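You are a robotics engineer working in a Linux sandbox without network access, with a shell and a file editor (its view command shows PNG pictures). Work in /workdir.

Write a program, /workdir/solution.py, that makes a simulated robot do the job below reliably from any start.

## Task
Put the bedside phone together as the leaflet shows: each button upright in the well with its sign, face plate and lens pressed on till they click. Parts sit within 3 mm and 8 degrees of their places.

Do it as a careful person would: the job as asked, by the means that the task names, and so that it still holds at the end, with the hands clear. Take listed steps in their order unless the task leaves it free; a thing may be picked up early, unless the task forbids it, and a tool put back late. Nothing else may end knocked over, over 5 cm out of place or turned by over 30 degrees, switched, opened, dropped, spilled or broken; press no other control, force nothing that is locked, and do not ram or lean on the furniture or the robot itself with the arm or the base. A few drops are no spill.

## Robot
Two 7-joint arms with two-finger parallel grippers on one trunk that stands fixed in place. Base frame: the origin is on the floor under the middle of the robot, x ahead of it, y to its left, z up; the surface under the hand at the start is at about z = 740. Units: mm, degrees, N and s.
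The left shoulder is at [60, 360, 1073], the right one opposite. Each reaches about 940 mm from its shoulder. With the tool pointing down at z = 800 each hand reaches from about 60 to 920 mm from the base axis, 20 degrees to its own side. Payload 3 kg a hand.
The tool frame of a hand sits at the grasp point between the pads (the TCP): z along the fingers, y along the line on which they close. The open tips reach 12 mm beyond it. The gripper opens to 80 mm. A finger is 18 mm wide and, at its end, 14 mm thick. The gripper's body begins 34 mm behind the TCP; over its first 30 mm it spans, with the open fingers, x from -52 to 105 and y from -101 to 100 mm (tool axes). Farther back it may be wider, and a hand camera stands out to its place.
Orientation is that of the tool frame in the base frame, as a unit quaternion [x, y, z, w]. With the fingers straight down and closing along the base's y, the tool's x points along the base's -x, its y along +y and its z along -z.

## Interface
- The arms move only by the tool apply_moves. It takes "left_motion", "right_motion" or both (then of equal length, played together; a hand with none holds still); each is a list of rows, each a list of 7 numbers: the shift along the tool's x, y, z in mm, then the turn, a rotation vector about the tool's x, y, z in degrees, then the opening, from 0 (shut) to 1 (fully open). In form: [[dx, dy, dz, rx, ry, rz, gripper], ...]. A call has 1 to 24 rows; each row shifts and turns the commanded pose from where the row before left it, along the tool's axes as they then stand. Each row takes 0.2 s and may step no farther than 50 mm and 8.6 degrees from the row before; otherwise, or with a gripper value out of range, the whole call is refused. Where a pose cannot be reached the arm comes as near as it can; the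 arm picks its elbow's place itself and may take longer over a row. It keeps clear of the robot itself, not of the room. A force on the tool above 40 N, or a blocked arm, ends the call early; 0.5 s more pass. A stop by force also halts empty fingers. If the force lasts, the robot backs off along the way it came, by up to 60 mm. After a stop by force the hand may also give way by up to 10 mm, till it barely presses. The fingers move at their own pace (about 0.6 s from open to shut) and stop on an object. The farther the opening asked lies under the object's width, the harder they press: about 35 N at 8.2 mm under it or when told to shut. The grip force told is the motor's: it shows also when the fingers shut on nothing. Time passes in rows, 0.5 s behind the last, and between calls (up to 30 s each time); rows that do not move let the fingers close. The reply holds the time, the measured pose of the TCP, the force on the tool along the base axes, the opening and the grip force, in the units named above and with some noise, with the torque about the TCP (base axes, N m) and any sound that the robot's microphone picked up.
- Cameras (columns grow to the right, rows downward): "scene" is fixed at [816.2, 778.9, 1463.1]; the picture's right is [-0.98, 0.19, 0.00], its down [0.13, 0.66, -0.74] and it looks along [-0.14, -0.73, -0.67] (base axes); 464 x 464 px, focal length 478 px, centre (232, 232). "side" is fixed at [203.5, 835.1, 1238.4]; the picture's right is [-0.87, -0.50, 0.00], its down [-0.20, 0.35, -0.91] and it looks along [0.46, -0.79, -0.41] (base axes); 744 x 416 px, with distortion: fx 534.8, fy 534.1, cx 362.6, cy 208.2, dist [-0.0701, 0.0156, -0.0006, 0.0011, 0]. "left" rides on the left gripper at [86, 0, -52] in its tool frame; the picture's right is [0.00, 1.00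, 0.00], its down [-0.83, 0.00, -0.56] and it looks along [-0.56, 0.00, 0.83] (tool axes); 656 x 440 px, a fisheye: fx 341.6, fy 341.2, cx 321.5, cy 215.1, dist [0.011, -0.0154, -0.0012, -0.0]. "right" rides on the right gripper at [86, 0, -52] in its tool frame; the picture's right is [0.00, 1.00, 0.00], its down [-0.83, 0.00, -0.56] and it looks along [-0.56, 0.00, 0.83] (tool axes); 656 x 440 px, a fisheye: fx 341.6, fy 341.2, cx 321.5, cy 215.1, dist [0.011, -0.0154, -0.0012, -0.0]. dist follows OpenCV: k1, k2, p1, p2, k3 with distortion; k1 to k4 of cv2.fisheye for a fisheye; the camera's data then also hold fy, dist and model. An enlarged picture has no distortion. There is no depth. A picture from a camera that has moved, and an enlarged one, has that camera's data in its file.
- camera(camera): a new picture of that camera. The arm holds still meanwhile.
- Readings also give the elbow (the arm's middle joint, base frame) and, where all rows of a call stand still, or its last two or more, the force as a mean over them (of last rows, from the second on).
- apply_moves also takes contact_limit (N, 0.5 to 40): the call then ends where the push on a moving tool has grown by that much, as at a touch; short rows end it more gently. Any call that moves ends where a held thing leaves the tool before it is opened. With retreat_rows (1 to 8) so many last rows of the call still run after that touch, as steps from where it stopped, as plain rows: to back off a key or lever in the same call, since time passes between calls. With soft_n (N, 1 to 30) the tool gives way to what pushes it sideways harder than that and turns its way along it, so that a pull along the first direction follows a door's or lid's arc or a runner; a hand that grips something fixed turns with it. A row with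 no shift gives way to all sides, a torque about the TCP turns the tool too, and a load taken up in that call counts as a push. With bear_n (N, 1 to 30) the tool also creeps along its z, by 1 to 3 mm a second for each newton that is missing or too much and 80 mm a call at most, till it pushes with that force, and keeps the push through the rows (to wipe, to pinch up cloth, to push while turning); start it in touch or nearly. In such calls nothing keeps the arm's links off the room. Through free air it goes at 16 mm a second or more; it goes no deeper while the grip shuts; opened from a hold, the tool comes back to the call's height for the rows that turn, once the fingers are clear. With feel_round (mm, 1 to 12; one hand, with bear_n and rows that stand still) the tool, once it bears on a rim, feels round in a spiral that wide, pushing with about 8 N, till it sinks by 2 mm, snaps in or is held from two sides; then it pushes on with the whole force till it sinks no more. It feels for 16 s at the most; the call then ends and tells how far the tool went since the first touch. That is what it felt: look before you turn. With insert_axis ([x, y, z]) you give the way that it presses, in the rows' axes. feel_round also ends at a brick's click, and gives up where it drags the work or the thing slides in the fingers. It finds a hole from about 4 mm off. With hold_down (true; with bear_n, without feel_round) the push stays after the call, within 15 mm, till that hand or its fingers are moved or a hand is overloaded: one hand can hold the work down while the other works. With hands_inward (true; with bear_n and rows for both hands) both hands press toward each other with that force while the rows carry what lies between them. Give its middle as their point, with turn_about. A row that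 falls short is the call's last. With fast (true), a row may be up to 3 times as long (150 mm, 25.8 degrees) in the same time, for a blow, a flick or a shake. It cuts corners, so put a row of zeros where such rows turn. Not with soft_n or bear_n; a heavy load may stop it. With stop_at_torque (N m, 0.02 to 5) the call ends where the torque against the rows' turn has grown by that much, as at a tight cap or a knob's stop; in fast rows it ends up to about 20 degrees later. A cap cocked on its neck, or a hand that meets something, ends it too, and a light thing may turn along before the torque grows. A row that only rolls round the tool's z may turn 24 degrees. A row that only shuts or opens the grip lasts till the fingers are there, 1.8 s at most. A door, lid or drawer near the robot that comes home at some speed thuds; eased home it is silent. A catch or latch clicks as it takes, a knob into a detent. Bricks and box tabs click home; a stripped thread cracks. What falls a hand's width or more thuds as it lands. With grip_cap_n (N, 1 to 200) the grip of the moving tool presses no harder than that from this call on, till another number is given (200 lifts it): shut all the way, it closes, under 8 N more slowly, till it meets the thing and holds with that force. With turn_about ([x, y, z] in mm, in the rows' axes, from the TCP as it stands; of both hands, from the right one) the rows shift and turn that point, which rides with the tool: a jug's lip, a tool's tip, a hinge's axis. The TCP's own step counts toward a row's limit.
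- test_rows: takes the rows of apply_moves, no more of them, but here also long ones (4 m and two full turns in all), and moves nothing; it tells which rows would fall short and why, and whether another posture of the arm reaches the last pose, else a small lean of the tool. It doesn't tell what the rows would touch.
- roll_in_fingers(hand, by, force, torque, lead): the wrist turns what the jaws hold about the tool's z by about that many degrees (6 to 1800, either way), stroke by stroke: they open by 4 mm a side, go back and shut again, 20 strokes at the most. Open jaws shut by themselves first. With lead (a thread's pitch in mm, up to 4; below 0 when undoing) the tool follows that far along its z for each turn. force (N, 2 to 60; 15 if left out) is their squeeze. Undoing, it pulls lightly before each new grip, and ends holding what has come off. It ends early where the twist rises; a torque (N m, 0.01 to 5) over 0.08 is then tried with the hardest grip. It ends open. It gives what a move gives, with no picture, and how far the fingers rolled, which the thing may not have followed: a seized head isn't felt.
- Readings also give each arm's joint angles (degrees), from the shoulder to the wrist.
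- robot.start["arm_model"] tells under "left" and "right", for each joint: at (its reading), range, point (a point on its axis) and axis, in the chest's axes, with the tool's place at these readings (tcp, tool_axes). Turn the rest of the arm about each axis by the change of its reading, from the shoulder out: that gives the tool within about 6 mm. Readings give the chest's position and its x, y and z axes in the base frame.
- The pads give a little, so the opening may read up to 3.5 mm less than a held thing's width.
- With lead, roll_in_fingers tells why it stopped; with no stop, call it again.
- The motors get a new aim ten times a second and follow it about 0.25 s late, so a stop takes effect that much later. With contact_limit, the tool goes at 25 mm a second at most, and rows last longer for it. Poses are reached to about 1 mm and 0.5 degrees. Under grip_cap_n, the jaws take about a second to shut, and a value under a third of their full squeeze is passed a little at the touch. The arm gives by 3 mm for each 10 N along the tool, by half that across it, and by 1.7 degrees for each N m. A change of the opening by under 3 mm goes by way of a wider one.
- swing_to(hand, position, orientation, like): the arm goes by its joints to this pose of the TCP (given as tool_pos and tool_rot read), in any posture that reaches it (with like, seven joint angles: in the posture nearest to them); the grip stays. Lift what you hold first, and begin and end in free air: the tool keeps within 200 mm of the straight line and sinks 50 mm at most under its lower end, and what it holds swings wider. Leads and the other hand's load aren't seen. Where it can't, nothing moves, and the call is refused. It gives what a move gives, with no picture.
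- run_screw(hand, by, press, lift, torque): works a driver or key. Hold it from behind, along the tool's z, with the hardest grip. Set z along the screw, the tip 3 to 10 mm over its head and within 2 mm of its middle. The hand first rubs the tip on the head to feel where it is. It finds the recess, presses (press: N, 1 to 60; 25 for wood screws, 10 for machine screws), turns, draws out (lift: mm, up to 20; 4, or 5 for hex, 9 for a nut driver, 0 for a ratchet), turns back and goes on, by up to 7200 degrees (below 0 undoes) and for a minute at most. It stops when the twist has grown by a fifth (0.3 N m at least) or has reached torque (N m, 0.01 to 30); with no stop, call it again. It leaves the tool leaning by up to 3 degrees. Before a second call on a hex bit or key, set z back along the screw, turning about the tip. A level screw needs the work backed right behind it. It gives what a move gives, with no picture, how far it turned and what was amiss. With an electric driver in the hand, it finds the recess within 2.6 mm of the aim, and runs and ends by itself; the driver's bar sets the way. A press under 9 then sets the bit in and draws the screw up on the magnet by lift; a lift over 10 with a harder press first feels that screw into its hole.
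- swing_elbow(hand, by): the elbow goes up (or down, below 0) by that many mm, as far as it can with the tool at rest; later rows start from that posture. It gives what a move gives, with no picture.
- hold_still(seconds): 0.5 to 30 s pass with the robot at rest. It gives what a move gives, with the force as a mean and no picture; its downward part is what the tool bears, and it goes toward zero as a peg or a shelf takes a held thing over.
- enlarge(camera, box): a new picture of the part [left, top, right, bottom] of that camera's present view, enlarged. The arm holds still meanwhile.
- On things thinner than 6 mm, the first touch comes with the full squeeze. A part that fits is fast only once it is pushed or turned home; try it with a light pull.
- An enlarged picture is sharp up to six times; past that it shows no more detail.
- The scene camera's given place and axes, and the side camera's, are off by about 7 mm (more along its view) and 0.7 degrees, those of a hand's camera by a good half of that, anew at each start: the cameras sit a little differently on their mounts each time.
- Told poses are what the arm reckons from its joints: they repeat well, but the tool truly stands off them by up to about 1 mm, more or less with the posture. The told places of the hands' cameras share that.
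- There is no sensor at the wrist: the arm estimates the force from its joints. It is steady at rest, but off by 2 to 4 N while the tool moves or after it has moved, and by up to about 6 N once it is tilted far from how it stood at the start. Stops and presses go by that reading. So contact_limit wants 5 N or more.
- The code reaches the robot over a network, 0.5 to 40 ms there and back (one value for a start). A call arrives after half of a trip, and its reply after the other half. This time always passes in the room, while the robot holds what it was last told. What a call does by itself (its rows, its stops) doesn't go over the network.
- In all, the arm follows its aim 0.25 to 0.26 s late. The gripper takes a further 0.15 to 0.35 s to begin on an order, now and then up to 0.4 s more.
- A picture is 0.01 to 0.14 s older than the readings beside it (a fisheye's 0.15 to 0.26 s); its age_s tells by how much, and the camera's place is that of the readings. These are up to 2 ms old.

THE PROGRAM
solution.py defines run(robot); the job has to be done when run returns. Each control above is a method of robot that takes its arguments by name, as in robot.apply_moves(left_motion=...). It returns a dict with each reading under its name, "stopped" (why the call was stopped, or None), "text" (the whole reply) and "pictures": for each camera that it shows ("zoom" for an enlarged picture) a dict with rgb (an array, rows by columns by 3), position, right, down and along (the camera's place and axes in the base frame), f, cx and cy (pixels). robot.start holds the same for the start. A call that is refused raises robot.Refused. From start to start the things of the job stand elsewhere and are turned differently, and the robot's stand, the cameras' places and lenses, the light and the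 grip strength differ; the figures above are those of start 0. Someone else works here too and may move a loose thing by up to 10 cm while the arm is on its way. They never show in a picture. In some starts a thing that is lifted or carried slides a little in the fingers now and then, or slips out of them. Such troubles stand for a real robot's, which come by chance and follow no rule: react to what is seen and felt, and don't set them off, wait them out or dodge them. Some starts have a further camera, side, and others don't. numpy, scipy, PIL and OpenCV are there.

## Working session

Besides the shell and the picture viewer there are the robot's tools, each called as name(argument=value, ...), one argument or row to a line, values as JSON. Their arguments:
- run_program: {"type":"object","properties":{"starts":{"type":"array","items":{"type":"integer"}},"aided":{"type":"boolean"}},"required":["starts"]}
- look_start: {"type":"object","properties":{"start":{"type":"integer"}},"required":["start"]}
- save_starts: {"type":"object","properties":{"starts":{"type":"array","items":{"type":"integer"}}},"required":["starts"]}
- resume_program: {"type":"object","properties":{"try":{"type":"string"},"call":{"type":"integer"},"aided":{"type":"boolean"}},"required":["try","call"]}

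Start 0 reads:
clock: 0.0
left_tool_pos: [497.6, 141.3, 1054.5]
left_tool_rot: [0.0, 1.0, 0.0, 0.0]
left_wrist_force: [0.0, 0.0, 0.0]
left_wrist_torque: [0.0, 0.0, 0.0]
left_opening: 80.0
left_finger_force: 0.0
left_joint angles: [21.2, -8.9, 5.2, 131.3, 0.9, 57.6, 25.9]
left_elbow: [87.1, 341.1, 1398.0]
right_tool_pos: [482.1, -290.9, 1007.6]
right_tool_rot: [-0.001, 1.0, 0.0, -0.001]
right_wrist_force: [0.0, 0.0, 0.0]
right_wrist_torque: [0.0, 0.0, 0.0]
right_opening: 80.0
right_finger_force: 0.0
right_joint angles: [4.8, -15.9, 4.4, 146.0, 1.6, 49.9, 7.9]
right_elbow: [52.2, -353.9, 1399.1]
chest position: [-0.0, -0.1, 1072.9]
chest axes: [[1.0, 0.0004, 0.0], [-0.0004, 1.0, 0.0], [0.0, 0.0, 1.0]]
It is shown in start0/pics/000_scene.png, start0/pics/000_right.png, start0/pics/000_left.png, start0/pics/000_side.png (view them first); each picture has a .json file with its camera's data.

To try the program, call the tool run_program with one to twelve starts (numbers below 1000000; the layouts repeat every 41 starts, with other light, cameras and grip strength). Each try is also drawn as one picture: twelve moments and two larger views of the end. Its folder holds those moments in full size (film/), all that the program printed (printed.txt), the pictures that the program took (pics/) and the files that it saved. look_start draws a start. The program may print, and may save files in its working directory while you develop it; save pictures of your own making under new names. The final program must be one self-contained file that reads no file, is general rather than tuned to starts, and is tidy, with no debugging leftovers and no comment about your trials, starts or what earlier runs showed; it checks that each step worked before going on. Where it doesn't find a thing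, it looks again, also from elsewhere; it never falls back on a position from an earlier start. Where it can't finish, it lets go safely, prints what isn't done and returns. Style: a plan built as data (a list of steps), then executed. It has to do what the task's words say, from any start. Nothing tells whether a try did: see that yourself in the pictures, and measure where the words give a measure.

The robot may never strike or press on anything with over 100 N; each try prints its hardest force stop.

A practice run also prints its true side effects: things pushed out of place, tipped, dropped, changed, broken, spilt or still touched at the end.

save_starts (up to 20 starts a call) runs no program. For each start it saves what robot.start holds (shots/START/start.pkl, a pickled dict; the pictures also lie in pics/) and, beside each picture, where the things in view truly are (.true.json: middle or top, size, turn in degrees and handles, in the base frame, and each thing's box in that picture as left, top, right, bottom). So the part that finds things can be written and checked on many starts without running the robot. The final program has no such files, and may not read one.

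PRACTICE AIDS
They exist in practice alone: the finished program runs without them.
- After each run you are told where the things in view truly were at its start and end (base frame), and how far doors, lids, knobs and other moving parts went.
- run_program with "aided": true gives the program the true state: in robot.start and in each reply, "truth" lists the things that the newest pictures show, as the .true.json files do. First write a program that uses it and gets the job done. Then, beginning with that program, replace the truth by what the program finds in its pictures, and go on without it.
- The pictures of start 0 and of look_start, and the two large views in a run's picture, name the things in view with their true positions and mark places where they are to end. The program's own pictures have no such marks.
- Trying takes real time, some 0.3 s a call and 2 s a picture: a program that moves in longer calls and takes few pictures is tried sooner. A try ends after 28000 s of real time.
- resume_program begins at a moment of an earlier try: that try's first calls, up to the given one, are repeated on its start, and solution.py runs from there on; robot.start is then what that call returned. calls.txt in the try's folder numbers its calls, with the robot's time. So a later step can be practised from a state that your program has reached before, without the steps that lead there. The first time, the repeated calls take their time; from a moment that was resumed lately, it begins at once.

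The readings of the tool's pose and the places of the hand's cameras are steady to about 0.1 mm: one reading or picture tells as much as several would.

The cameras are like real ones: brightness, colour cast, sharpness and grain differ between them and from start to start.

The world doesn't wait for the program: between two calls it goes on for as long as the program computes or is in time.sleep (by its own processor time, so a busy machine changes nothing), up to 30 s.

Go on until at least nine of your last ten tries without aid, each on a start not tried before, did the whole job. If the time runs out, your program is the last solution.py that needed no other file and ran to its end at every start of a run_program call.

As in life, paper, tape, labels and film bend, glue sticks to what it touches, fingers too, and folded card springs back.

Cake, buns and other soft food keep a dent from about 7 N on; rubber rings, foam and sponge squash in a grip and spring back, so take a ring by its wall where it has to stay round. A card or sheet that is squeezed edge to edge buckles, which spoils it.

```bash
cd /workdir; ls -laR . | head -50; for f in start0/pics/*.json; do echo $f; cat $f; echo; done; nproc; python3 -V
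```

```text
.:
total 16
drwxr-xr-x  4 agent agent 4096 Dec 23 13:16 .
drwxr-xr-x 22 root  root  4096 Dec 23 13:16 ..
drwxr-xr-x  2 agent agent 4096 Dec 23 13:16 pics
drwxr-xr-x  3 agent agent 4096 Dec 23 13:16 start0

./pics:
total 8
drwxr-xr-x 2 agent agent 4096 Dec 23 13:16 .
drwxr-xr-x 4 agent agent 4096 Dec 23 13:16 ..

./start0:
total 12
drwxr-xr-x 3 agent agent 4096 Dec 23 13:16 .
drwxr-xr-x 4 agent agent 4096 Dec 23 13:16 ..
drwxr-xr-x 2 agent agent 4096 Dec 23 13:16 pics

./start0/pics:
total 1640
drwxr-xr-x 2 agent agent   4096 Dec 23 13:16 .
drwxr-xr-x 3 agent agent   4096 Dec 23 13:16 ..
-rw-r--r-- 1 agent agent    267 Jan  1  1970 000_left.json
-rw-r--r-- 1 agent agent 395769 Jan  1  1970 000_left.png
-rw-r--r-- 1 agent agent    265 Jan  1  1970 000_right.json
-rw-r--r-- 1 agent agent 416456 Jan  1  1970 000_right.png
-rw-r--r-- 1 agent agent    196 Jan  1  1970 000_scene.json
-rw-r--r-- 1 agent agent 360406 Jan  1  1970 000_scene.png
-rw-r--r-- 1 agent agent    275 Jan  1  1970 000_side.json
-rw-r--r-- 1 agent agent 475492 Jan  1  1970 000_side.png
start0/pics/000_left.json
{"position": [411.1, 140.6, 1105.6], "right": [-0.0007, 1.0, 0.0003], "down": [0.8265, 0.0004, 0.5629], "along": [0.5629, 0.0006, -0.8265], "f": 341.6, "cx": 321.5, "cy": 215.1, "fy": 341.2, "dist": [0.011, -0.0154, -0.0012, -0.0], "model": "fisheye", "age_s": 0.232}
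start0/pics/000_right.json
{"position": [395.8, -290.5, 1060.1], "right": [-0.002, 1.0, 0.0009], "down": [0.827, 0.0012, 0.5623], "along": [0.5623, 0.0019, -0.827], "f": 341.6, "cx": 321.5, "cy": 215.1, "fy": 341.2, "dist": [0.011, -0.0154, -0.0012, -0.0], "model": "fisheye", "age_s": 0.254}
start0/pics/000_scene.json
{"position": [816.2, 778.9, 1463.1], "right": [-0.9812, 0.1927, 0.0], "down": [0.1298, 0.6605, -0.7395], "along": [-0.1425, -0.7256, -0.6732], "f": 478.4, "cx": 232.0, "cy": 232.0, "age_s": 0.116}
start0/pics/000_side.json
{"position": [203.5, 835.1, 1238.4], "right": [-0.8663, -0.4996, 0.0], "down": [-0.2038, 0.3535, -0.913], "along": [0.4561, -0.7909, -0.4081], "f": 534.8, "cx": 362.6, "cy": 208.2, "fy": 534.1, "dist": [-0.0701, 0.0156, -0.0006, 0.0011, 0], "model": "radial", "age_s": 0.113}
2
Python 3.13.15
```

View /workdir/start0/pics/000_scene.png

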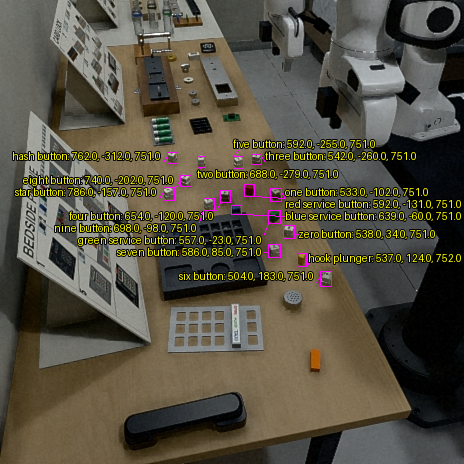

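View /workdir/start0/pics/000_right.png

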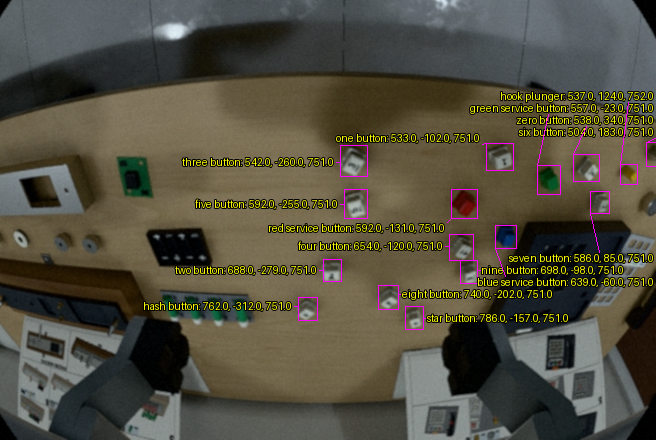

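View /workdir/start0/pics/000_left.png

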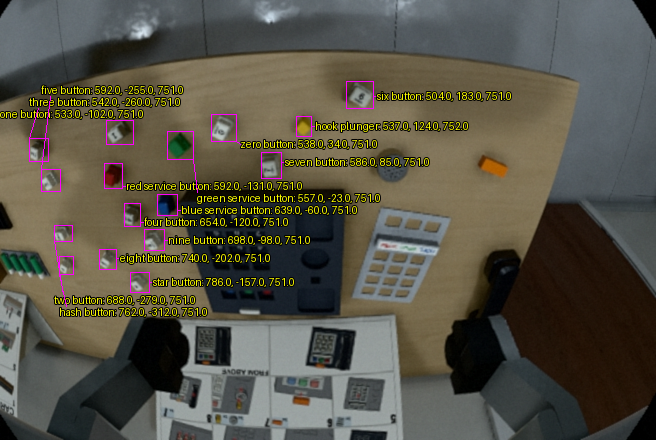

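View /workdir/start0/pics/000_side.png

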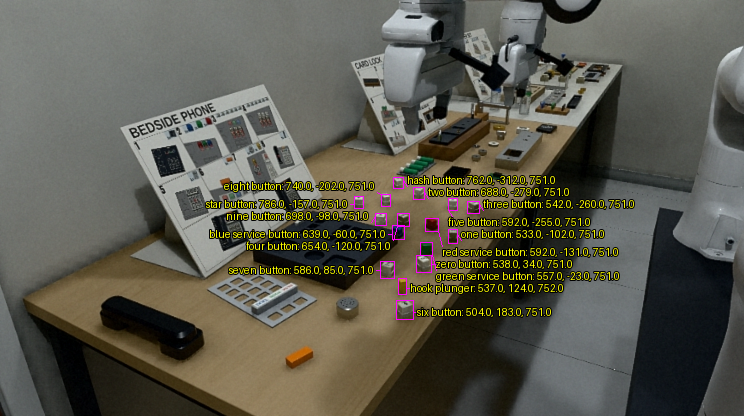

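save_starts(
  starts=[0,1,2,3,4,5,6,7,8,9,10,11,12,13,14,15,16,17,18,19],
)

```text
shots/0: start.pkl, pics/000_scene.true.json, pics/000_right.true.json, pics/000_left.true.json, pics/000_side.true.json
shots/1: start.pkl, pics/000_scene.true.json, pics/000_right.true.json, pics/000_left.true.json, pics/000_side.true.json
shots/2: start.pkl, pics/000_scene.true.json, pics/000_right.true.json, pics/000_left.true.json, pics/000_side.true.json
shots/3: start.pkl, pics/000_scene.true.json, pics/000_right.true.json, pics/000_left.true.json, pics/000_side.true.json
shots/4: start.pkl, pics/000_scene.true.json, pics/000_right.true.json, pics/000_left.true.json, pics/000_side.true.json
shots/5: start.pkl, pics/000_scene.true.json, pics/000_right.true.json, pics/000_left.true.json, pics/000_side.true.json
shots/6: start.pkl, pics/000_scene.true.json, pics/000_right.true.json, pics/000_left.true.json, pics/000_side.true.json
shots/7: start.pkl, pics/000_scene.true.json, pics/000_right.true.json, pics/000_left.true.json, pics/000_side.true.json
shots/8: start.pkl, pics/000_scene.true.json, pics/000_right.true.json, pics/000_left.true.json, pics/000_side.true.json
shots/9: start.pkl, pics/000_scene.true.json, pics/000_right.true.json, pics/000_left.true.json, pics/000_side.true.json
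shots/10: start.pkl, pics/000_scene.true.json, pics/000_right.true.json, pics/000_left.true.json, pics/000_side.true.json
shots/11: start.pkl, pics/000_scene.true.json, pics/000_right.true.json, pics/000_left.true.json, pics/000_side.true.json
shots/12: start.pkl, pics/000_scene.true.json, pics/000_right.true.json, pics/000_left.true.json, pics/000_side.true.json
shots/13: start.pkl, pics/000_scene.true.json, pics/000_right.true.json, pics/000_left.true.json, pics/000_side.true.json
shots/14: start.pkl, pics/000_scene.true.json, pics/000_right.true.json, pics/000_left.true.json, pics/000_side.true.json
shots/15: start.pkl, pics/000_scene.true.json, pics/000_right.true.json, pics/000_left.true.json, pics/000_side.true.json
shots/16: start.pkl, pics/000_scene.true.json, pics/000_right.true.json, pics/000_left.true.json, pics/000_side.true.json
shots/17: start.pkl, pics/000_scene.true.json, pics/000_right.true.json, pics/000_left.true.json, pics/000_side.true.json
shots/18: start.pkl, pics/000_scene.true.json, pics/000_right.true.json, pics/000_left.true.json, pics/000_side.true.json
shots/19: start.pkl, pics/000_scene.true.json, pics/000_right.true.json, pics/000_left.true.json, pics/000_side.true.json
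```

look_start(
  start=1,
)

```text
clock: 0.0
left_tool_pos: [534.1, 248.5, 1022.4]
left_tool_rot: [-0.001, 1.0, -0.001, -0.001]
left_wrist_force: [0.0, 0.0, 0.0]
left_wrist_torque: [0.0, 0.0, 0.0]
left_opening: 80.0
left_finger_force: 0.0
left_joint angles: [6.9, -7.0, 6.2, 134.2, 1.1, 52.7, 12.5]
left_elbow: [102.0, 346.0, 1397.0]
right_tool_pos: [489.0, -229.1, 1000.5]
right_tool_rot: [0.0, 1.0, 0.0, 0.0]
right_wrist_force: [0.0, 0.0, 0.0]
right_wrist_torque: [0.0, 0.0, 0.0]
right_opening: 80.0
right_finger_force: 0.0
right_joint angles: [10.3, -11.6, 6.7, 142.8, 1.8, 48.7, 15.6]
right_elbow: [74.9, -348.0, 1399.0]
chest position: [0.0, -0.1, 1073.0]
chest axes: [[1.0, 0.0004, 0.0], [-0.0004, 1.0, 0.0], [0.0, 0.0, 1.0]]
pictures: runs/002_start1/pics/000_scene.png, runs/002_start1/pics/000_right.png, runs/002_start1/pics/000_left.png, runs/002_start1/pics/000_side.png
```

```bash
cd /workdir; python3 -c "
import json,pickle
d=json.load(open('shots/0/pics/000_scene.true.json'))
print(type(d))
if isinstance(d,dict):
    for k,v in d.items():
        if isinstance(v,list):
            print(k)
            for x in v: print('  ',x)
        else: print(k,v)
else:
    for x in d: print(x)
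s=pickle.load(open('shots/0/start.pkl','rb'))
for k,v in s.items():
    if k!='pictures': print(k,':',v)
for k,v in s['pictures'].items():
    print(k,{a:(b if a!='rgb' else b.shape) for a,b in v.items()})
"; ls shots/0/pics; pip list 2>/dev/null
```

```text
<class 'dict'>
time_s 0.0
things
   {'name': 'one button', 'centre': [533.0, -102.0, 751.0], 'size': [22.0, 18.0, 22.0], 'yaw': -67.0, 'tilt': 0, 'foot_top_z': [740.0, 762.0], 'box': [270, 188, 281, 201]}
   {'name': 'two button', 'centre': [688.0, -279.0, 751.0], 'size': [22.0, 18.0, 22.0], 'yaw': 92.0, 'tilt': 0, 'foot_top_z': [740.0, 762.0], 'box': [197, 156, 205, 167]}
   {'name': 'three button', 'centre': [542.0, -260.0, 751.0], 'size': [22.0, 18.0, 22.0], 'yaw': 153.0, 'tilt': 0, 'foot_top_z': [740.0, 762.0], 'box': [251, 154, 261, 164]}
   {'name': 'four button', 'centre': [654.0, -120.0, 751.0], 'size': [22.0, 18.0, 22.0], 'yaw': -21.0, 'tilt': 0, 'foot_top_z': [740.0, 762.0], 'box': [220, 190, 230, 202]}
   {'name': 'five button', 'centre': [592.0, -255.0, 751.0], 'size': [22.0, 18.0, 22.0], 'yaw': -161.0, 'tilt': 0, 'foot_top_z': [740.0, 762.0], 'box': [233, 156, 243, 168]}
   {'name': 'six button', 'centre': [504.0, 183.0, 751.0], 'size': [22.0, 18.0, 22.0], 'yaw': 59.0, 'tilt': 0, 'foot_top_z': [740.0, 762.0], 'box': [320, 271, 331, 286]}
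   {'name': 'seven button', 'centre': [586.0, 85.0, 751.0], 'size': [22.0, 18.0, 22.0], 'yaw': -174.0, 'tilt': 0, 'foot_top_z': [740.0, 762.0], 'box': [268, 244, 280, 257]}
   {'name': 'eight button', 'centre': [740.0, -202.0, 751.0], 'size': [22.0, 18.0, 22.0], 'yaw': 138.0, 'tilt': 0, 'foot_top_z': [740.0, 762.0], 'box': [180, 175, 191, 186]}
   {'name': 'nine button', 'centre': [698.0, -98.0, 751.0], 'size': [22.0, 18.0, 22.0], 'yaw': -163.0, 'tilt': 0, 'foot_top_z': [740.0, 762.0], 'box': [203, 198, 214, 210]}
   {'name': 'star button', 'centre': [786.0, -157.0, 751.0], 'size': [22.0, 18.0, 22.0], 'yaw': -157.0, 'tilt': 0, 'foot_top_z': [740.0, 762.0], 'box': [163, 187, 174, 200]}
   {'name': 'zero button', 'centre': [538.0, 34.0, 751.0], 'size': [22.0, 18.0, 22.0], 'yaw': -31.0, 'tilt': 0, 'foot_top_z': [740.0, 762.0], 'box': [283, 225, 294, 238]}
   {'name': 'hash button', 'centre': [762.0, -312.0, 751.0], 'size': [22.0, 18.0, 22.0], 'yaw': 141.0, 'tilt': 0, 'foot_top_z': [740.0, 762.0], 'box': [167, 152, 177, 163]}
   {'name': 'red service button', 'centre': [592.0, -131.0, 751.0], 'size': [22.0, 18.0, 22.0], 'yaw': -26.0, 'tilt': 0, 'foot_top_z': [740.0, 762.0], 'box': [244, 184, 254, 196]}
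   {'name': 'green service button', 'centre': [557.0, -23.0, 751.0], 'size': [22.0, 18.0, 22.0], 'yaw': -146.0, 'tilt': 0, 'foot_top_z': [740.0, 762.0], 'box': [268, 210, 280, 223]}
   {'name': 'blue service button', 'centre': [639.0, -60.0, 751.0], 'size': [22.0, 18.0, 22.0], 'yaw': 0.0, 'tilt': 0, 'foot_top_z': [740.0, 762.0], 'box': [231, 205, 241, 214]}
   {'name': 'hook plunger', 'centre': [537.0, 124.0, 752.0], 'size': [12.0, 12.0, 25.0], 'yaw': 47.0, 'tilt': 0, 'foot_top_z': [740.0, 765.0], 'box': [297, 253, 306, 266]}
stopped : None
text : clock: 0.0
left_tool_pos: [497.6, 141.3, 1054.5]
left_tool_rot: [0.0, 1.0, 0.0, 0.0]
left_wrist_force: [0.0, 0.0, 0.0]
left_wrist_torque: [0.0, 0.0, 0.0]
left_opening: 80.0
left_finger_force: 0.0
left_joint angles: [21.2, -8.9, 5.2, 131.3, 0.9, 57.6, 25.9]
left_elbow: [87.1, 341.1, 1398.0]
right_tool_pos: [482.1, -290.9, 1007.6]
right_tool_rot: [-0.001, 1.0, 0.0, -0.001]
right_wrist_force: [0.0, 0.0, 0.0]
right_wrist_torque: [0.0, 0.0, 0.0]
right_opening: 80.0
right_finger_force: 0.0
right_joint angles: [4.8, -15.9, 4.4, 146.0, 1.6, 49.9, 7.9]
right_elbow: [52.2, -353.9, 1399.1]
chest position: [-0.0, -0.1, 1072.9]
chest axes: [[1.0, 0.0004, 0.0], [-0.0004, 1.0, 0.0], [0.0, 0.0, 1.0]]
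clock : 0.0
left_tool_pos : [497.6, 141.3, 1054.5]
left_tool_rot : [0.0, 1.0, 0.0, 0.0]
left_wrist_force : [0.0, 0.0, 0.0]
left_wrist_torque : [0.0, 0.0, 0.0]
left_opening : 80.0
left_finger_force : 0.0
left_joint angles : [21.2, -8.9, 5.2, 131.3, 0.9, 57.6, 25.9]
left_elbow : [87.1, 341.1, 1398.0]
right_tool_pos : [482.1, -290.9, 1007.6]
right_tool_rot : [-0.001, 1.0, 0.0, -0.001]
right_wrist_force : [0.0, 0.0, 0.0]
right_wrist_torque : [0.0, 0.0, 0.0]
right_opening : 80.0
right_finger_force : 0.0
right_joint angles : [4.8, -15.9, 4.4, 146.0, 1.6, 49.9, 7.9]
right_elbow : [52.2, -353.9, 1399.1]
chest position : [-0.0, -0.1, 1072.9]
chest axes : [[1.0, 0.0004, 0.0], [-0.0004, 1.0, 0.0], [0.0, 0.0, 1.0]]
arm_model : {'left': {'at': [21.25, -8.9, 5.19, 131.32, 0.94, 57.56, 25.88], 'range': [[-164.0, 164.0], [-99.0, 99.0], [-164.0, 164.0], [6.0, 174.0], [-164.0, 164.0], [-33.0, 179.0], [-209.0, 119.0]], 'point': [[60.0, 360.0, 0.0], [60.0, 360.0, 0.0], [14.4, 377.7, 312.2], [87.4, 341.4, 324.9], [418.2, 179.5, 188.5], [418.2, 179.5, 188.5], [497.4, 141.1, 81.5]], 'axis': [[0.0, 0.0, -1.0], [0.3624, 0.932, 0.0], [0.1443, -0.0561, -0.9879], [0.4441, 0.8959, 0.014], [-0.7594, 0.3681, 0.5366], [0.4363, 0.8998, 0.0001], [0.0001, -0.0002, 1.0]], 'slides': [False, False, False, False, False, False, False], 'tcp': [497.3, 141.1, -18.5], 'tool_axes': [[-1.0, -0.0002, 0.0001], [-0.0002, 1.0, 0.0002], [-0.0001, 0.0002, -1.0]]}, 'right': {'at': [4.82, -15.85, 4.42, 146.0, 1.63, 49.9, 7.94], 'range': [[-164.0, 164.0], [-99.0, 99.0], [-164.0, 164.0], [6.0, 174.0], [-164.0, 164.0], [-33.0, 179.0], [-209.0, 119.0]], 'point': [[60.0, -360.0, 0.0], [60.0, -360.0, 0.0], [-26.0, -367.3, 304.0], [52.3, -354.3, 326.5], [395.2, -303.5, 141.7], [395.2, -303.5, 141.7], [482.2, -291.1, 34.6]], 'axis':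 [[0.0, 0.0, 1.0], [-0.084, 0.9965, 0.0], [-0.2722, -0.0229, 0.962], [-0.1576, 0.9873, -0.021], [0.7565, 0.107, -0.6452], [-0.1395, 0.9902, 0.0007], [-0.0014, 0.0005, -1.0]], 'slides': [False, False, False, False, False, False, False], 'tcp': [482.0, -291.1, -65.4], 'tool_axes': [[-1.0, -0.0014, 0.0014], [-0.0014, 1.0, 0.0005], [-0.0014, 0.0005, -1.0]]}}
scene {'position': array([ 816.2,  778.9, 1463.1]), 'right': array([-0.9812,  0.1927,  0.    ]), 'down': array([ 0.1298,  0.6605, -0.7395]), 'along': array([-0.1425, -0.7256, -0.6732]), 'f': 478.4, 'cx': 232.0, 'cy': 232.0, 'age_s': 0.116, 'rgb': (464, 464, 3)}
right {'position': array([ 395.8, -290.5, 1060.1]), 'right': array([-2.e-03,  1.e+00,  9.e-04]), 'down': array([0.827 , 0.0012, 0.5623]), 'along': array([ 0.5623,  0.0019, -0.827 ]), 'f': 341.6, 'cx': 321.5, 'cy': 215.1, 'fy': 341.2, 'dist': array([ 0.011 , -0.0154, -0.0012, -0.    ]), 'model': 'fisheye', 'age_s': 0.254, 'rgb': (440, 656, 3)}
left {'position': array([ 411.1,  140.6, 1105.6]), 'right': array([-7.e-04,  1.e+00,  3.e-04]), 'down': array([8.265e-01, 4.000e-04, 5.629e-01]), 'along': array([ 5.629e-01,  6.000e-04, -8.265e-01]), 'f': 341.6, 'cx': 321.5, 'cy': 215.1, 'fy': 341.2, 'dist': array([ 0.011 , -0.0154, -0.0012, -0.    ]), 'model': 'fisheye', 'age_s': 0.232, 'rgb': (440, 656, 3)}
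side {'position': array([ 203.5,  835.1, 1238.4]), 'right': array([-0.8663, -0.4996,  0.    ]), 'down': array([-0.2038,  0.3535, -0.913 ]), 'along': array([ 0.4561, -0.7909, -0.4081]), 'f': 534.8, 'cx': 362.6, 'cy': 208.2, 'fy': 534.1, 'dist': array([-0.0701,  0.0156, -0.0006,  0.0011,  0.    ]), 'model': 'radial', 'age_s': 0.113, 'rgb': (416, 744, 3)}
000_left.json
000_left.png
000_left.true.json
000_right.json
000_right.png
000_right.true.json
000_scene.json
000_scene.png
000_scene.true.json
000_side.json
000_side.png
000_side.true.json
```

View /workdir/runs/002_start1/pics/000_scene.png

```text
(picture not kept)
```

View /workdir/runs/002_start1/pics/000_side.png

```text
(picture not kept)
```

```bash
cd /workdir; python3 -c "
import json,glob,collections
c=collections.defaultdict(list)
for s in range(20):
  for f in glob.glob(f'shots/{s}/pics/*.true.json'):
    d=json.load(open(f))
    if set(d)-{'time_s','things'}: print(d.keys())
    for t in d['things']:
        c[t['name']].append((s,f.split('_')[-1][:5],t))
for k,v in c.items():
    print(k,len(v),v[0])
"
python3 -c "
import numpy,scipy,cv2,PIL
print(numpy.__version__,scipy.__version__,cv2.__version__,PIL.__version__)
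try:
    import matplotlib; print('mpl')
except Exception as e: print(e)
"; fc-list | head; free -g
cat > solution.py <<'E'
import numpy as np
from scipy.spatial.transform import Rotation as Rot
def run(robot):
    r=robot.start
    def goto(hand,p,R,g=1):
        nonlocal r
        p0=np.array(r[hand+'_tool_pos']);R0=Rot.from_quat(r[hand+'_tool_rot'])
        rv=(R0.inv()*R).as_rotvec(degrees=True)
        n=int(max(1,np.ceil(np.linalg.norm(p-p0)/45),np.ceil(np.linalg.norm(rv)/8)))
        rows=[];Rc=R0
        for i in range(n):
            rows.append(list(Rc.inv().apply((p-p0)/n))+list(rv/n)+[g]);Rc=Rc*Rot.from_rotvec(rv/n,degrees=True)
        r=robot.apply_moves(**{hand+'_motion':rows})
        print(r['text'],list(r['pictures']))
    D=Rot.from_quat([0,1,0,0])
    z=robot.enlarge(camera='side',box=[110,70,330,290]);print(z['text'],{k:(v if k!='rgb' else v.shape) for k,v in z['pictures']['zoom'].items()})
    goto('left',np.array([660,70,1080.]),Rot.from_euler('y',-35,degrees=True)*D)
    z=robot.camera(camera='left');print(z['text'])
    for b in ([100,0,540,330],[130,60,330,220],[310,60,510,220],[130,160,330,320],[310,160,510,320]):
        z=robot.enlarge(camera='left',box=b);print(z['text'],{k:(v if k!='rgb' else v.shape) for k,v in z['pictures']['zoom'].items()})
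E
```

```text
one button 80 (0, 'side.', {'name': 'one button', 'centre': [533.0, -102.0, 751.0], 'size': [22.0, 18.0, 22.0], 'yaw': -67.0, 'tilt': 0, 'foot_top_z': [740.0, 762.0], 'box': [448, 229, 457, 243]})
two button 80 (0, 'side.', {'name': 'two button', 'centre': [688.0, -279.0, 751.0], 'size': [22.0, 18.0, 22.0], 'yaw': 92.0, 'tilt': 0, 'foot_top_z': [740.0, 762.0], 'box': [413, 187, 424, 199]})
three button 80 (0, 'side.', {'name': 'three button', 'centre': [542.0, -260.0, 751.0], 'size': [22.0, 18.0, 22.0], 'yaw': 153.0, 'tilt': 0, 'foot_top_z': [740.0, 762.0], 'box': [467, 201, 479, 213]})
four button 80 (0, 'side.', {'name': 'four button', 'centre': [654.0, -120.0, 751.0], 'size': [22.0, 18.0, 22.0], 'yaw': -21.0, 'tilt': 0, 'foot_top_z': [740.0, 762.0], 'box': [397, 213, 409, 226]})
five button 80 (0, 'side.', {'name': 'five button', 'centre': [592.0, -255.0, 751.0], 'size': [22.0, 18.0, 22.0], 'yaw': -161.0, 'tilt': 0, 'foot_top_z': [740.0, 762.0], 'box': [448, 198, 457, 210]})
six button 80 (0, 'side.', {'name': 'six button', 'centre': [504.0, 183.0, 751.0], 'size': [22.0, 18.0, 22.0], 'yaw': 59.0, 'tilt': 0, 'foot_top_z': [740.0, 762.0], 'box': [396, 300, 413, 319]})
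seven button 80 (0, 'side.', {'name': 'seven button', 'centre': [586.0, 85.0, 751.0], 'size': [22.0, 18.0, 22.0], 'yaw': -174.0, 'tilt': 0, 'foot_top_z': [740.0, 762.0], 'box': [380, 261, 394, 278]})
eight button 80 (0, 'side.', {'name': 'eight button', 'centre': [740.0, -202.0, 751.0], 'size': [22.0, 18.0, 22.0], 'yaw': 138.0, 'tilt': 0, 'foot_top_z': [740.0, 762.0], 'box': [381, 194, 390, 206]})
nine button 80 (0, 'side.', {'name': 'nine button', 'centre': [698.0, -98.0, 751.0], 'size': [22.0, 18.0, 22.0], 'yaw': -163.0, 'tilt': 0, 'foot_top_z': [740.0, 762.0], 'box': [375, 213, 386, 225]})
star button 80 (0, 'side.', {'name': 'star button', 'centre': [786.0, -157.0, 751.0], 'size': [22.0, 18.0, 22.0], 'yaw': -157.0, 'tilt': 0, 'foot_top_z': [740.0, 762.0], 'box': [354, 196, 363, 208]})
zero button 80 (0, 'side.', {'name': 'zero button', 'centre': [538.0, 34.0, 751.0], 'size': [22.0, 18.0, 22.0], 'yaw': -31.0, 'tilt': 0, 'foot_top_z': [740.0, 762.0], 'box': [416, 255, 431, 272]})
hash button 80 (0, 'side.', {'name': 'hash button', 'centre': [762.0, -312.0, 751.0], 'size': [22.0, 18.0, 22.0], 'yaw': 141.0, 'tilt': 0, 'foot_top_z': [740.0, 762.0], 'box': [393, 177, 403, 188]})
red service button 80 (0, 'side.', {'name': 'red service button', 'centre': [592.0, -131.0, 751.0], 'size': [22.0, 18.0, 22.0], 'yaw': -26.0, 'tilt': 0, 'foot_top_z': [740.0, 762.0], 'box': [425, 218, 438, 231]})
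green service button 80 (0, 'side.', {'name': 'green service button', 'centre': [557.0, -23.0, 751.0], 'size': [22.0, 18.0, 22.0], 'yaw': -146.0, 'tilt': 0, 'foot_top_z': [740.0, 762.0], 'box': [420, 242, 432, 255]})
blue service button 80 (0, 'side.', {'name': 'blue service button', 'centre': [639.0, -60.0, 751.0], 'size': [22.0, 18.0, 22.0], 'yaw': 0.0, 'tilt': 0, 'foot_top_z': [740.0, 762.0], 'box': [392, 225, 404, 239]})
hook plunger 80 (0, 'side.', {'name': 'hook plunger', 'centre': [537.0, 124.0, 752.0], 'size': [12.0, 12.0, 25.0], 'yaw': 47.0, 'tilt': 0, 'foot_top_z': [740.0, 765.0], 'box': [398, 278, 406, 294]})
2.3.5 1.16.1 4.12.0 12.3.0
No module named 'matplotlib'
               total        used        free      shared  buff/cache   available
Mem:               3           0           3           0           0           3
Swap:              0           0           0bash: fc-list: command not found
```

run_program(
  starts=[0],
  aided=true,
)

```text
start 0: the program ran to its end; ended at 2 s after 8 calls; force stops 0; side effects: none; picture: runs/003_start0/film.png
truly, at the start (base frame, mm): one button middle [533.0, -102.0, 751.0], turned -67.0 degrees; two button middle [688.0, -279.0, 751.0], turned 92.0 degrees; three button middle [542.0, -260.0, 751.0], turned 153.0 degrees; four button middle [654.0, -120.0, 751.0], turned -21.0 degrees; five button middle [592.0, -255.0, 751.0], turned -161.0 degrees; six button middle [504.0, 183.0, 751.0], turned 59.0 degrees; seven button middle [586.0, 85.0, 751.0], turned -174.0 degrees; eight button middle [740.0, -202.0, 751.0], turned 138.0 degrees; nine button middle [698.0, -98.0, 751.0], turned -163.0 degrees; star button middle [786.0, -157.0, 751.0], turned -157.0 degrees; zero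 button middle [538.0, 34.0, 751.0], turned -31.0 degrees; hash button middle [762.0, -312.0, 751.0], turned 141.0 degrees; red service button middle [592.0, -131.0, 751.0], turned -26.0 degrees; green service button middle [557.0, -23.0, 751.0], turned -146.0 degrees; blue service button middle [639.0, -60.0, 751.0], turned 0.0 degrees; hook plunger middle [537.0, 124.0, 752.0], turned 47.0 degrees
truly, at the end (base frame, mm): one button middle [533.0, -102.0, 751.0], turned -67.0 degrees; two button middle [688.0, -279.0, 751.0], turned 92.0 degrees; three button middle [542.0, -260.0, 751.0], turned 153.0 degrees; four button middle [654.0, -120.0, 751.0], turned -21.0 degrees; five button middle [592.0, -255.0, 751.0], turned -161.0 degrees; six button middle [504.0, 183.0, 751.0], turned 59.0 degrees; seven button middle [586.0, 85.0, 751.0], turned -174.0 degrees; eight button middle [740.0, -202.0, 751.0], turned 138.0 degrees; nine button middle [698.0, -98.0, 751.0], turned -163.0 degrees; star button middle [786.0, -157.0, 751.0], turned -157.0 degrees; zero button middle [538.0, 34.0, 751.0], turned -31.0 degrees; hash button middle [762.0, -312.0, 751.0], turned 141.0 degrees; red service button middle [592.0, -131.0, 751.0], turned -26.0 degrees; green service button middle [557.0, -23.0, 751.0], turned -146.0 degrees; blue service button middle [639.0, -60.0, 751.0], turned 0.0 degrees; hook plunger middle [537.0, 124.0, 752.0], turned 47.0 degrees
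array([-0.8663, -0.4996,  0.    ]), 'down': array([-0.2038,  0.3535, -0.913 ]), 'along': array([ 0.4561, -0.7909, -0.4081]), 'f': 992.2, 'cx': 641.6, 'cy': 261.8, 'age_s': 0.107, 'rgb': (417, 744, 3)}
clock: 1.6
left_tool_pos: [659.6, 69.1, 1080.2]
left_tool_rot: [0.002, 0.954, 0.0, 0.301]
left_wrist_force: [-3.8, -1.7, 0.5]
left_wrist_torque: [-0.07, 0.18, 0.3]
left_opening: 80.0
left_finger_force: 0.1
left_joint angles: [21.2, 8.7, 5.6, 116.4, -35.7, 27.4, 54.3]
left_elbow: [177.0, 306.1, 1373.1]
right_tool_pos: [481.9, -290.9, 1007.7]
right_tool_rot: [-0.001, 1.0, 0.0, -0.001]
right_wrist_force: [-0.5, 0.1, -0.3]
right_wrist_torque: [0.15, -0.06, -0.15]
right_opening: 80.0
right_finger_force: 0.0
right_joint angles: [4.8, -15.8, 4.4, 146.0, 1.6, 49.9, 7.9]
right_elbow: [52.2, -353.9, 1399.1]
left joints allow a turn about the tool's z of: [270.0, -60.0]
chest position: [-0.3, 0.0, 1072.9]
chest axes: [[1.0, 0.0, 0.0002], [0.0, 1.0, -0.0001], [-0.0002, 0.0001, 1.0]] []
taken
1.06 times; it has an f, cx and cy of its own {'position': array([ 559.1,   69.1, 1072.5]), 'right': array([4.4e-03, 1.0e+00, 9.0e-04]), 'down': array([ 0.3525, -0.0024,  0.9358]), 'along': array([ 0.9358, -0.0037, -0.3525]), 'f': 362.0, 'cx': 331.1, 'cy': 414.2, 'age_s': 0.243, 'rgb': (656, 656, 3)}
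2.71 times; it has an f, cx and cy of its own {'position': array([ 559.3,   69.1, 1072.2]), 'right': array([4.6e-03, 1.0e+00, 7.0e-04]), 'down': array([ 0.3524, -0.0023,  0.9358]), 'along': array([ 0.9358, -0.004 , -0.3524]), 'f': 925.2, 'cx': 631.0, 'cy': 576.3, 'age_s': 0.226, 'rgb': (656, 656, 3)}
2.73 times; it has an f, cx and cy of its own {'position': array([ 559.5,   68.9, 1072.1]), 'right': array([5.3e-03, 1.0e+00, 6.0e-04]), 'down': array([ 0.3524, -0.0025,  0.9359]), 'along': array([ 0.9358, -0.0047, -0.3524]), 'f': 931.1, 'cx': 33.5, 'cy': 576.8, 'age_s': 0.243, 'rgb': (656, 656, 3)}
2.84 times; it has an f, cx and cy of its own {'position': array([ 559.5,   69. , 1072.2]), 'right': array([5.4e-03, 1.0e+00, 3.0e-04]), 'down': array([ 0.352 , -0.0022,  0.936 ]), 'along': array([ 0.936 , -0.0049, -0.352 ]), 'f': 971.1, 'cx': 631.1, 'cy': 243.2, 'age_s': 0.227, 'rgb': (656, 656, 3)}
2.86 times; it has an f, cx and cy of its own {'position': array([ 559.4,   69.1, 1072.2]), 'right': array([5.4e-03, 1.0e+00, 1.0e-04]), 'down': array([ 0.3517, -0.0021,  0.9361]), 'along': array([ 0.9361, -0.005 , -0.3517]), 'f': 975.6, 'cx': 33.9, 'cy': 243.0, 'age_s': 0.234, 'rgb': (656, 656, 3)}
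```

```bash
cd /workdir; ls -R runs/003_start0; cat runs/003_start0/calls.txt; python3 -c "
from PIL import Image
import glob
fs=sorted(glob.glob('runs/003_start0/pics/*zoom*.png'))
print(fs)
ims=[Image.open(f).rotate(180) for f in fs[1:]]
W=Image.new('RGB',(656*3,656*2))
for i,im in enumerate(ims): W.paste(im,(656*(i%3),656*(i//3)))
W.save('pics/a.png')
"
```

```text
runs/003_start0:
calls.txt
film
film.png
pics
printed.txt
solution.py

runs/003_start0/film:
00_0s.png
01_0s.png
02_0s.png
03_0s.png
04_0s.png
05_0s.png
06_2s.png
07_2s.png
08_2s.png
09_2s.png
10_2s.png
11_2s.png

runs/003_start0/pics:
000_left.json
000_left.png
000_right.json
000_right.png
000_scene.json
000_scene.png
000_side.json
000_side.png
001_zoom.json
001_zoom.png
003_left.json
003_left.png
004_zoom.json
004_zoom.png
005_zoom.json
005_zoom.png
006_zoom.json
006_zoom.png
007_zoom.json
007_zoom.png
008_zoom.json
008_zoom.png
1 0.1 s enlarge
2 1.6 s apply_moves
3 1.6 s camera
4 1.7 s enlarge
5 1.7 s enlarge
6 1.8 s enlarge
7 1.8 s enlarge
8 1.9 s enlarge
['runs/003_start0/pics/001_zoom.png', 'runs/003_start0/pics/004_zoom.png', 'runs/003_start0/pics/005_zoom.png', 'runs/003_start0/pics/006_zoom.png', 'runs/003_start0/pics/007_zoom.png', 'runs/003_start0/pics/008_zoom.png']
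```

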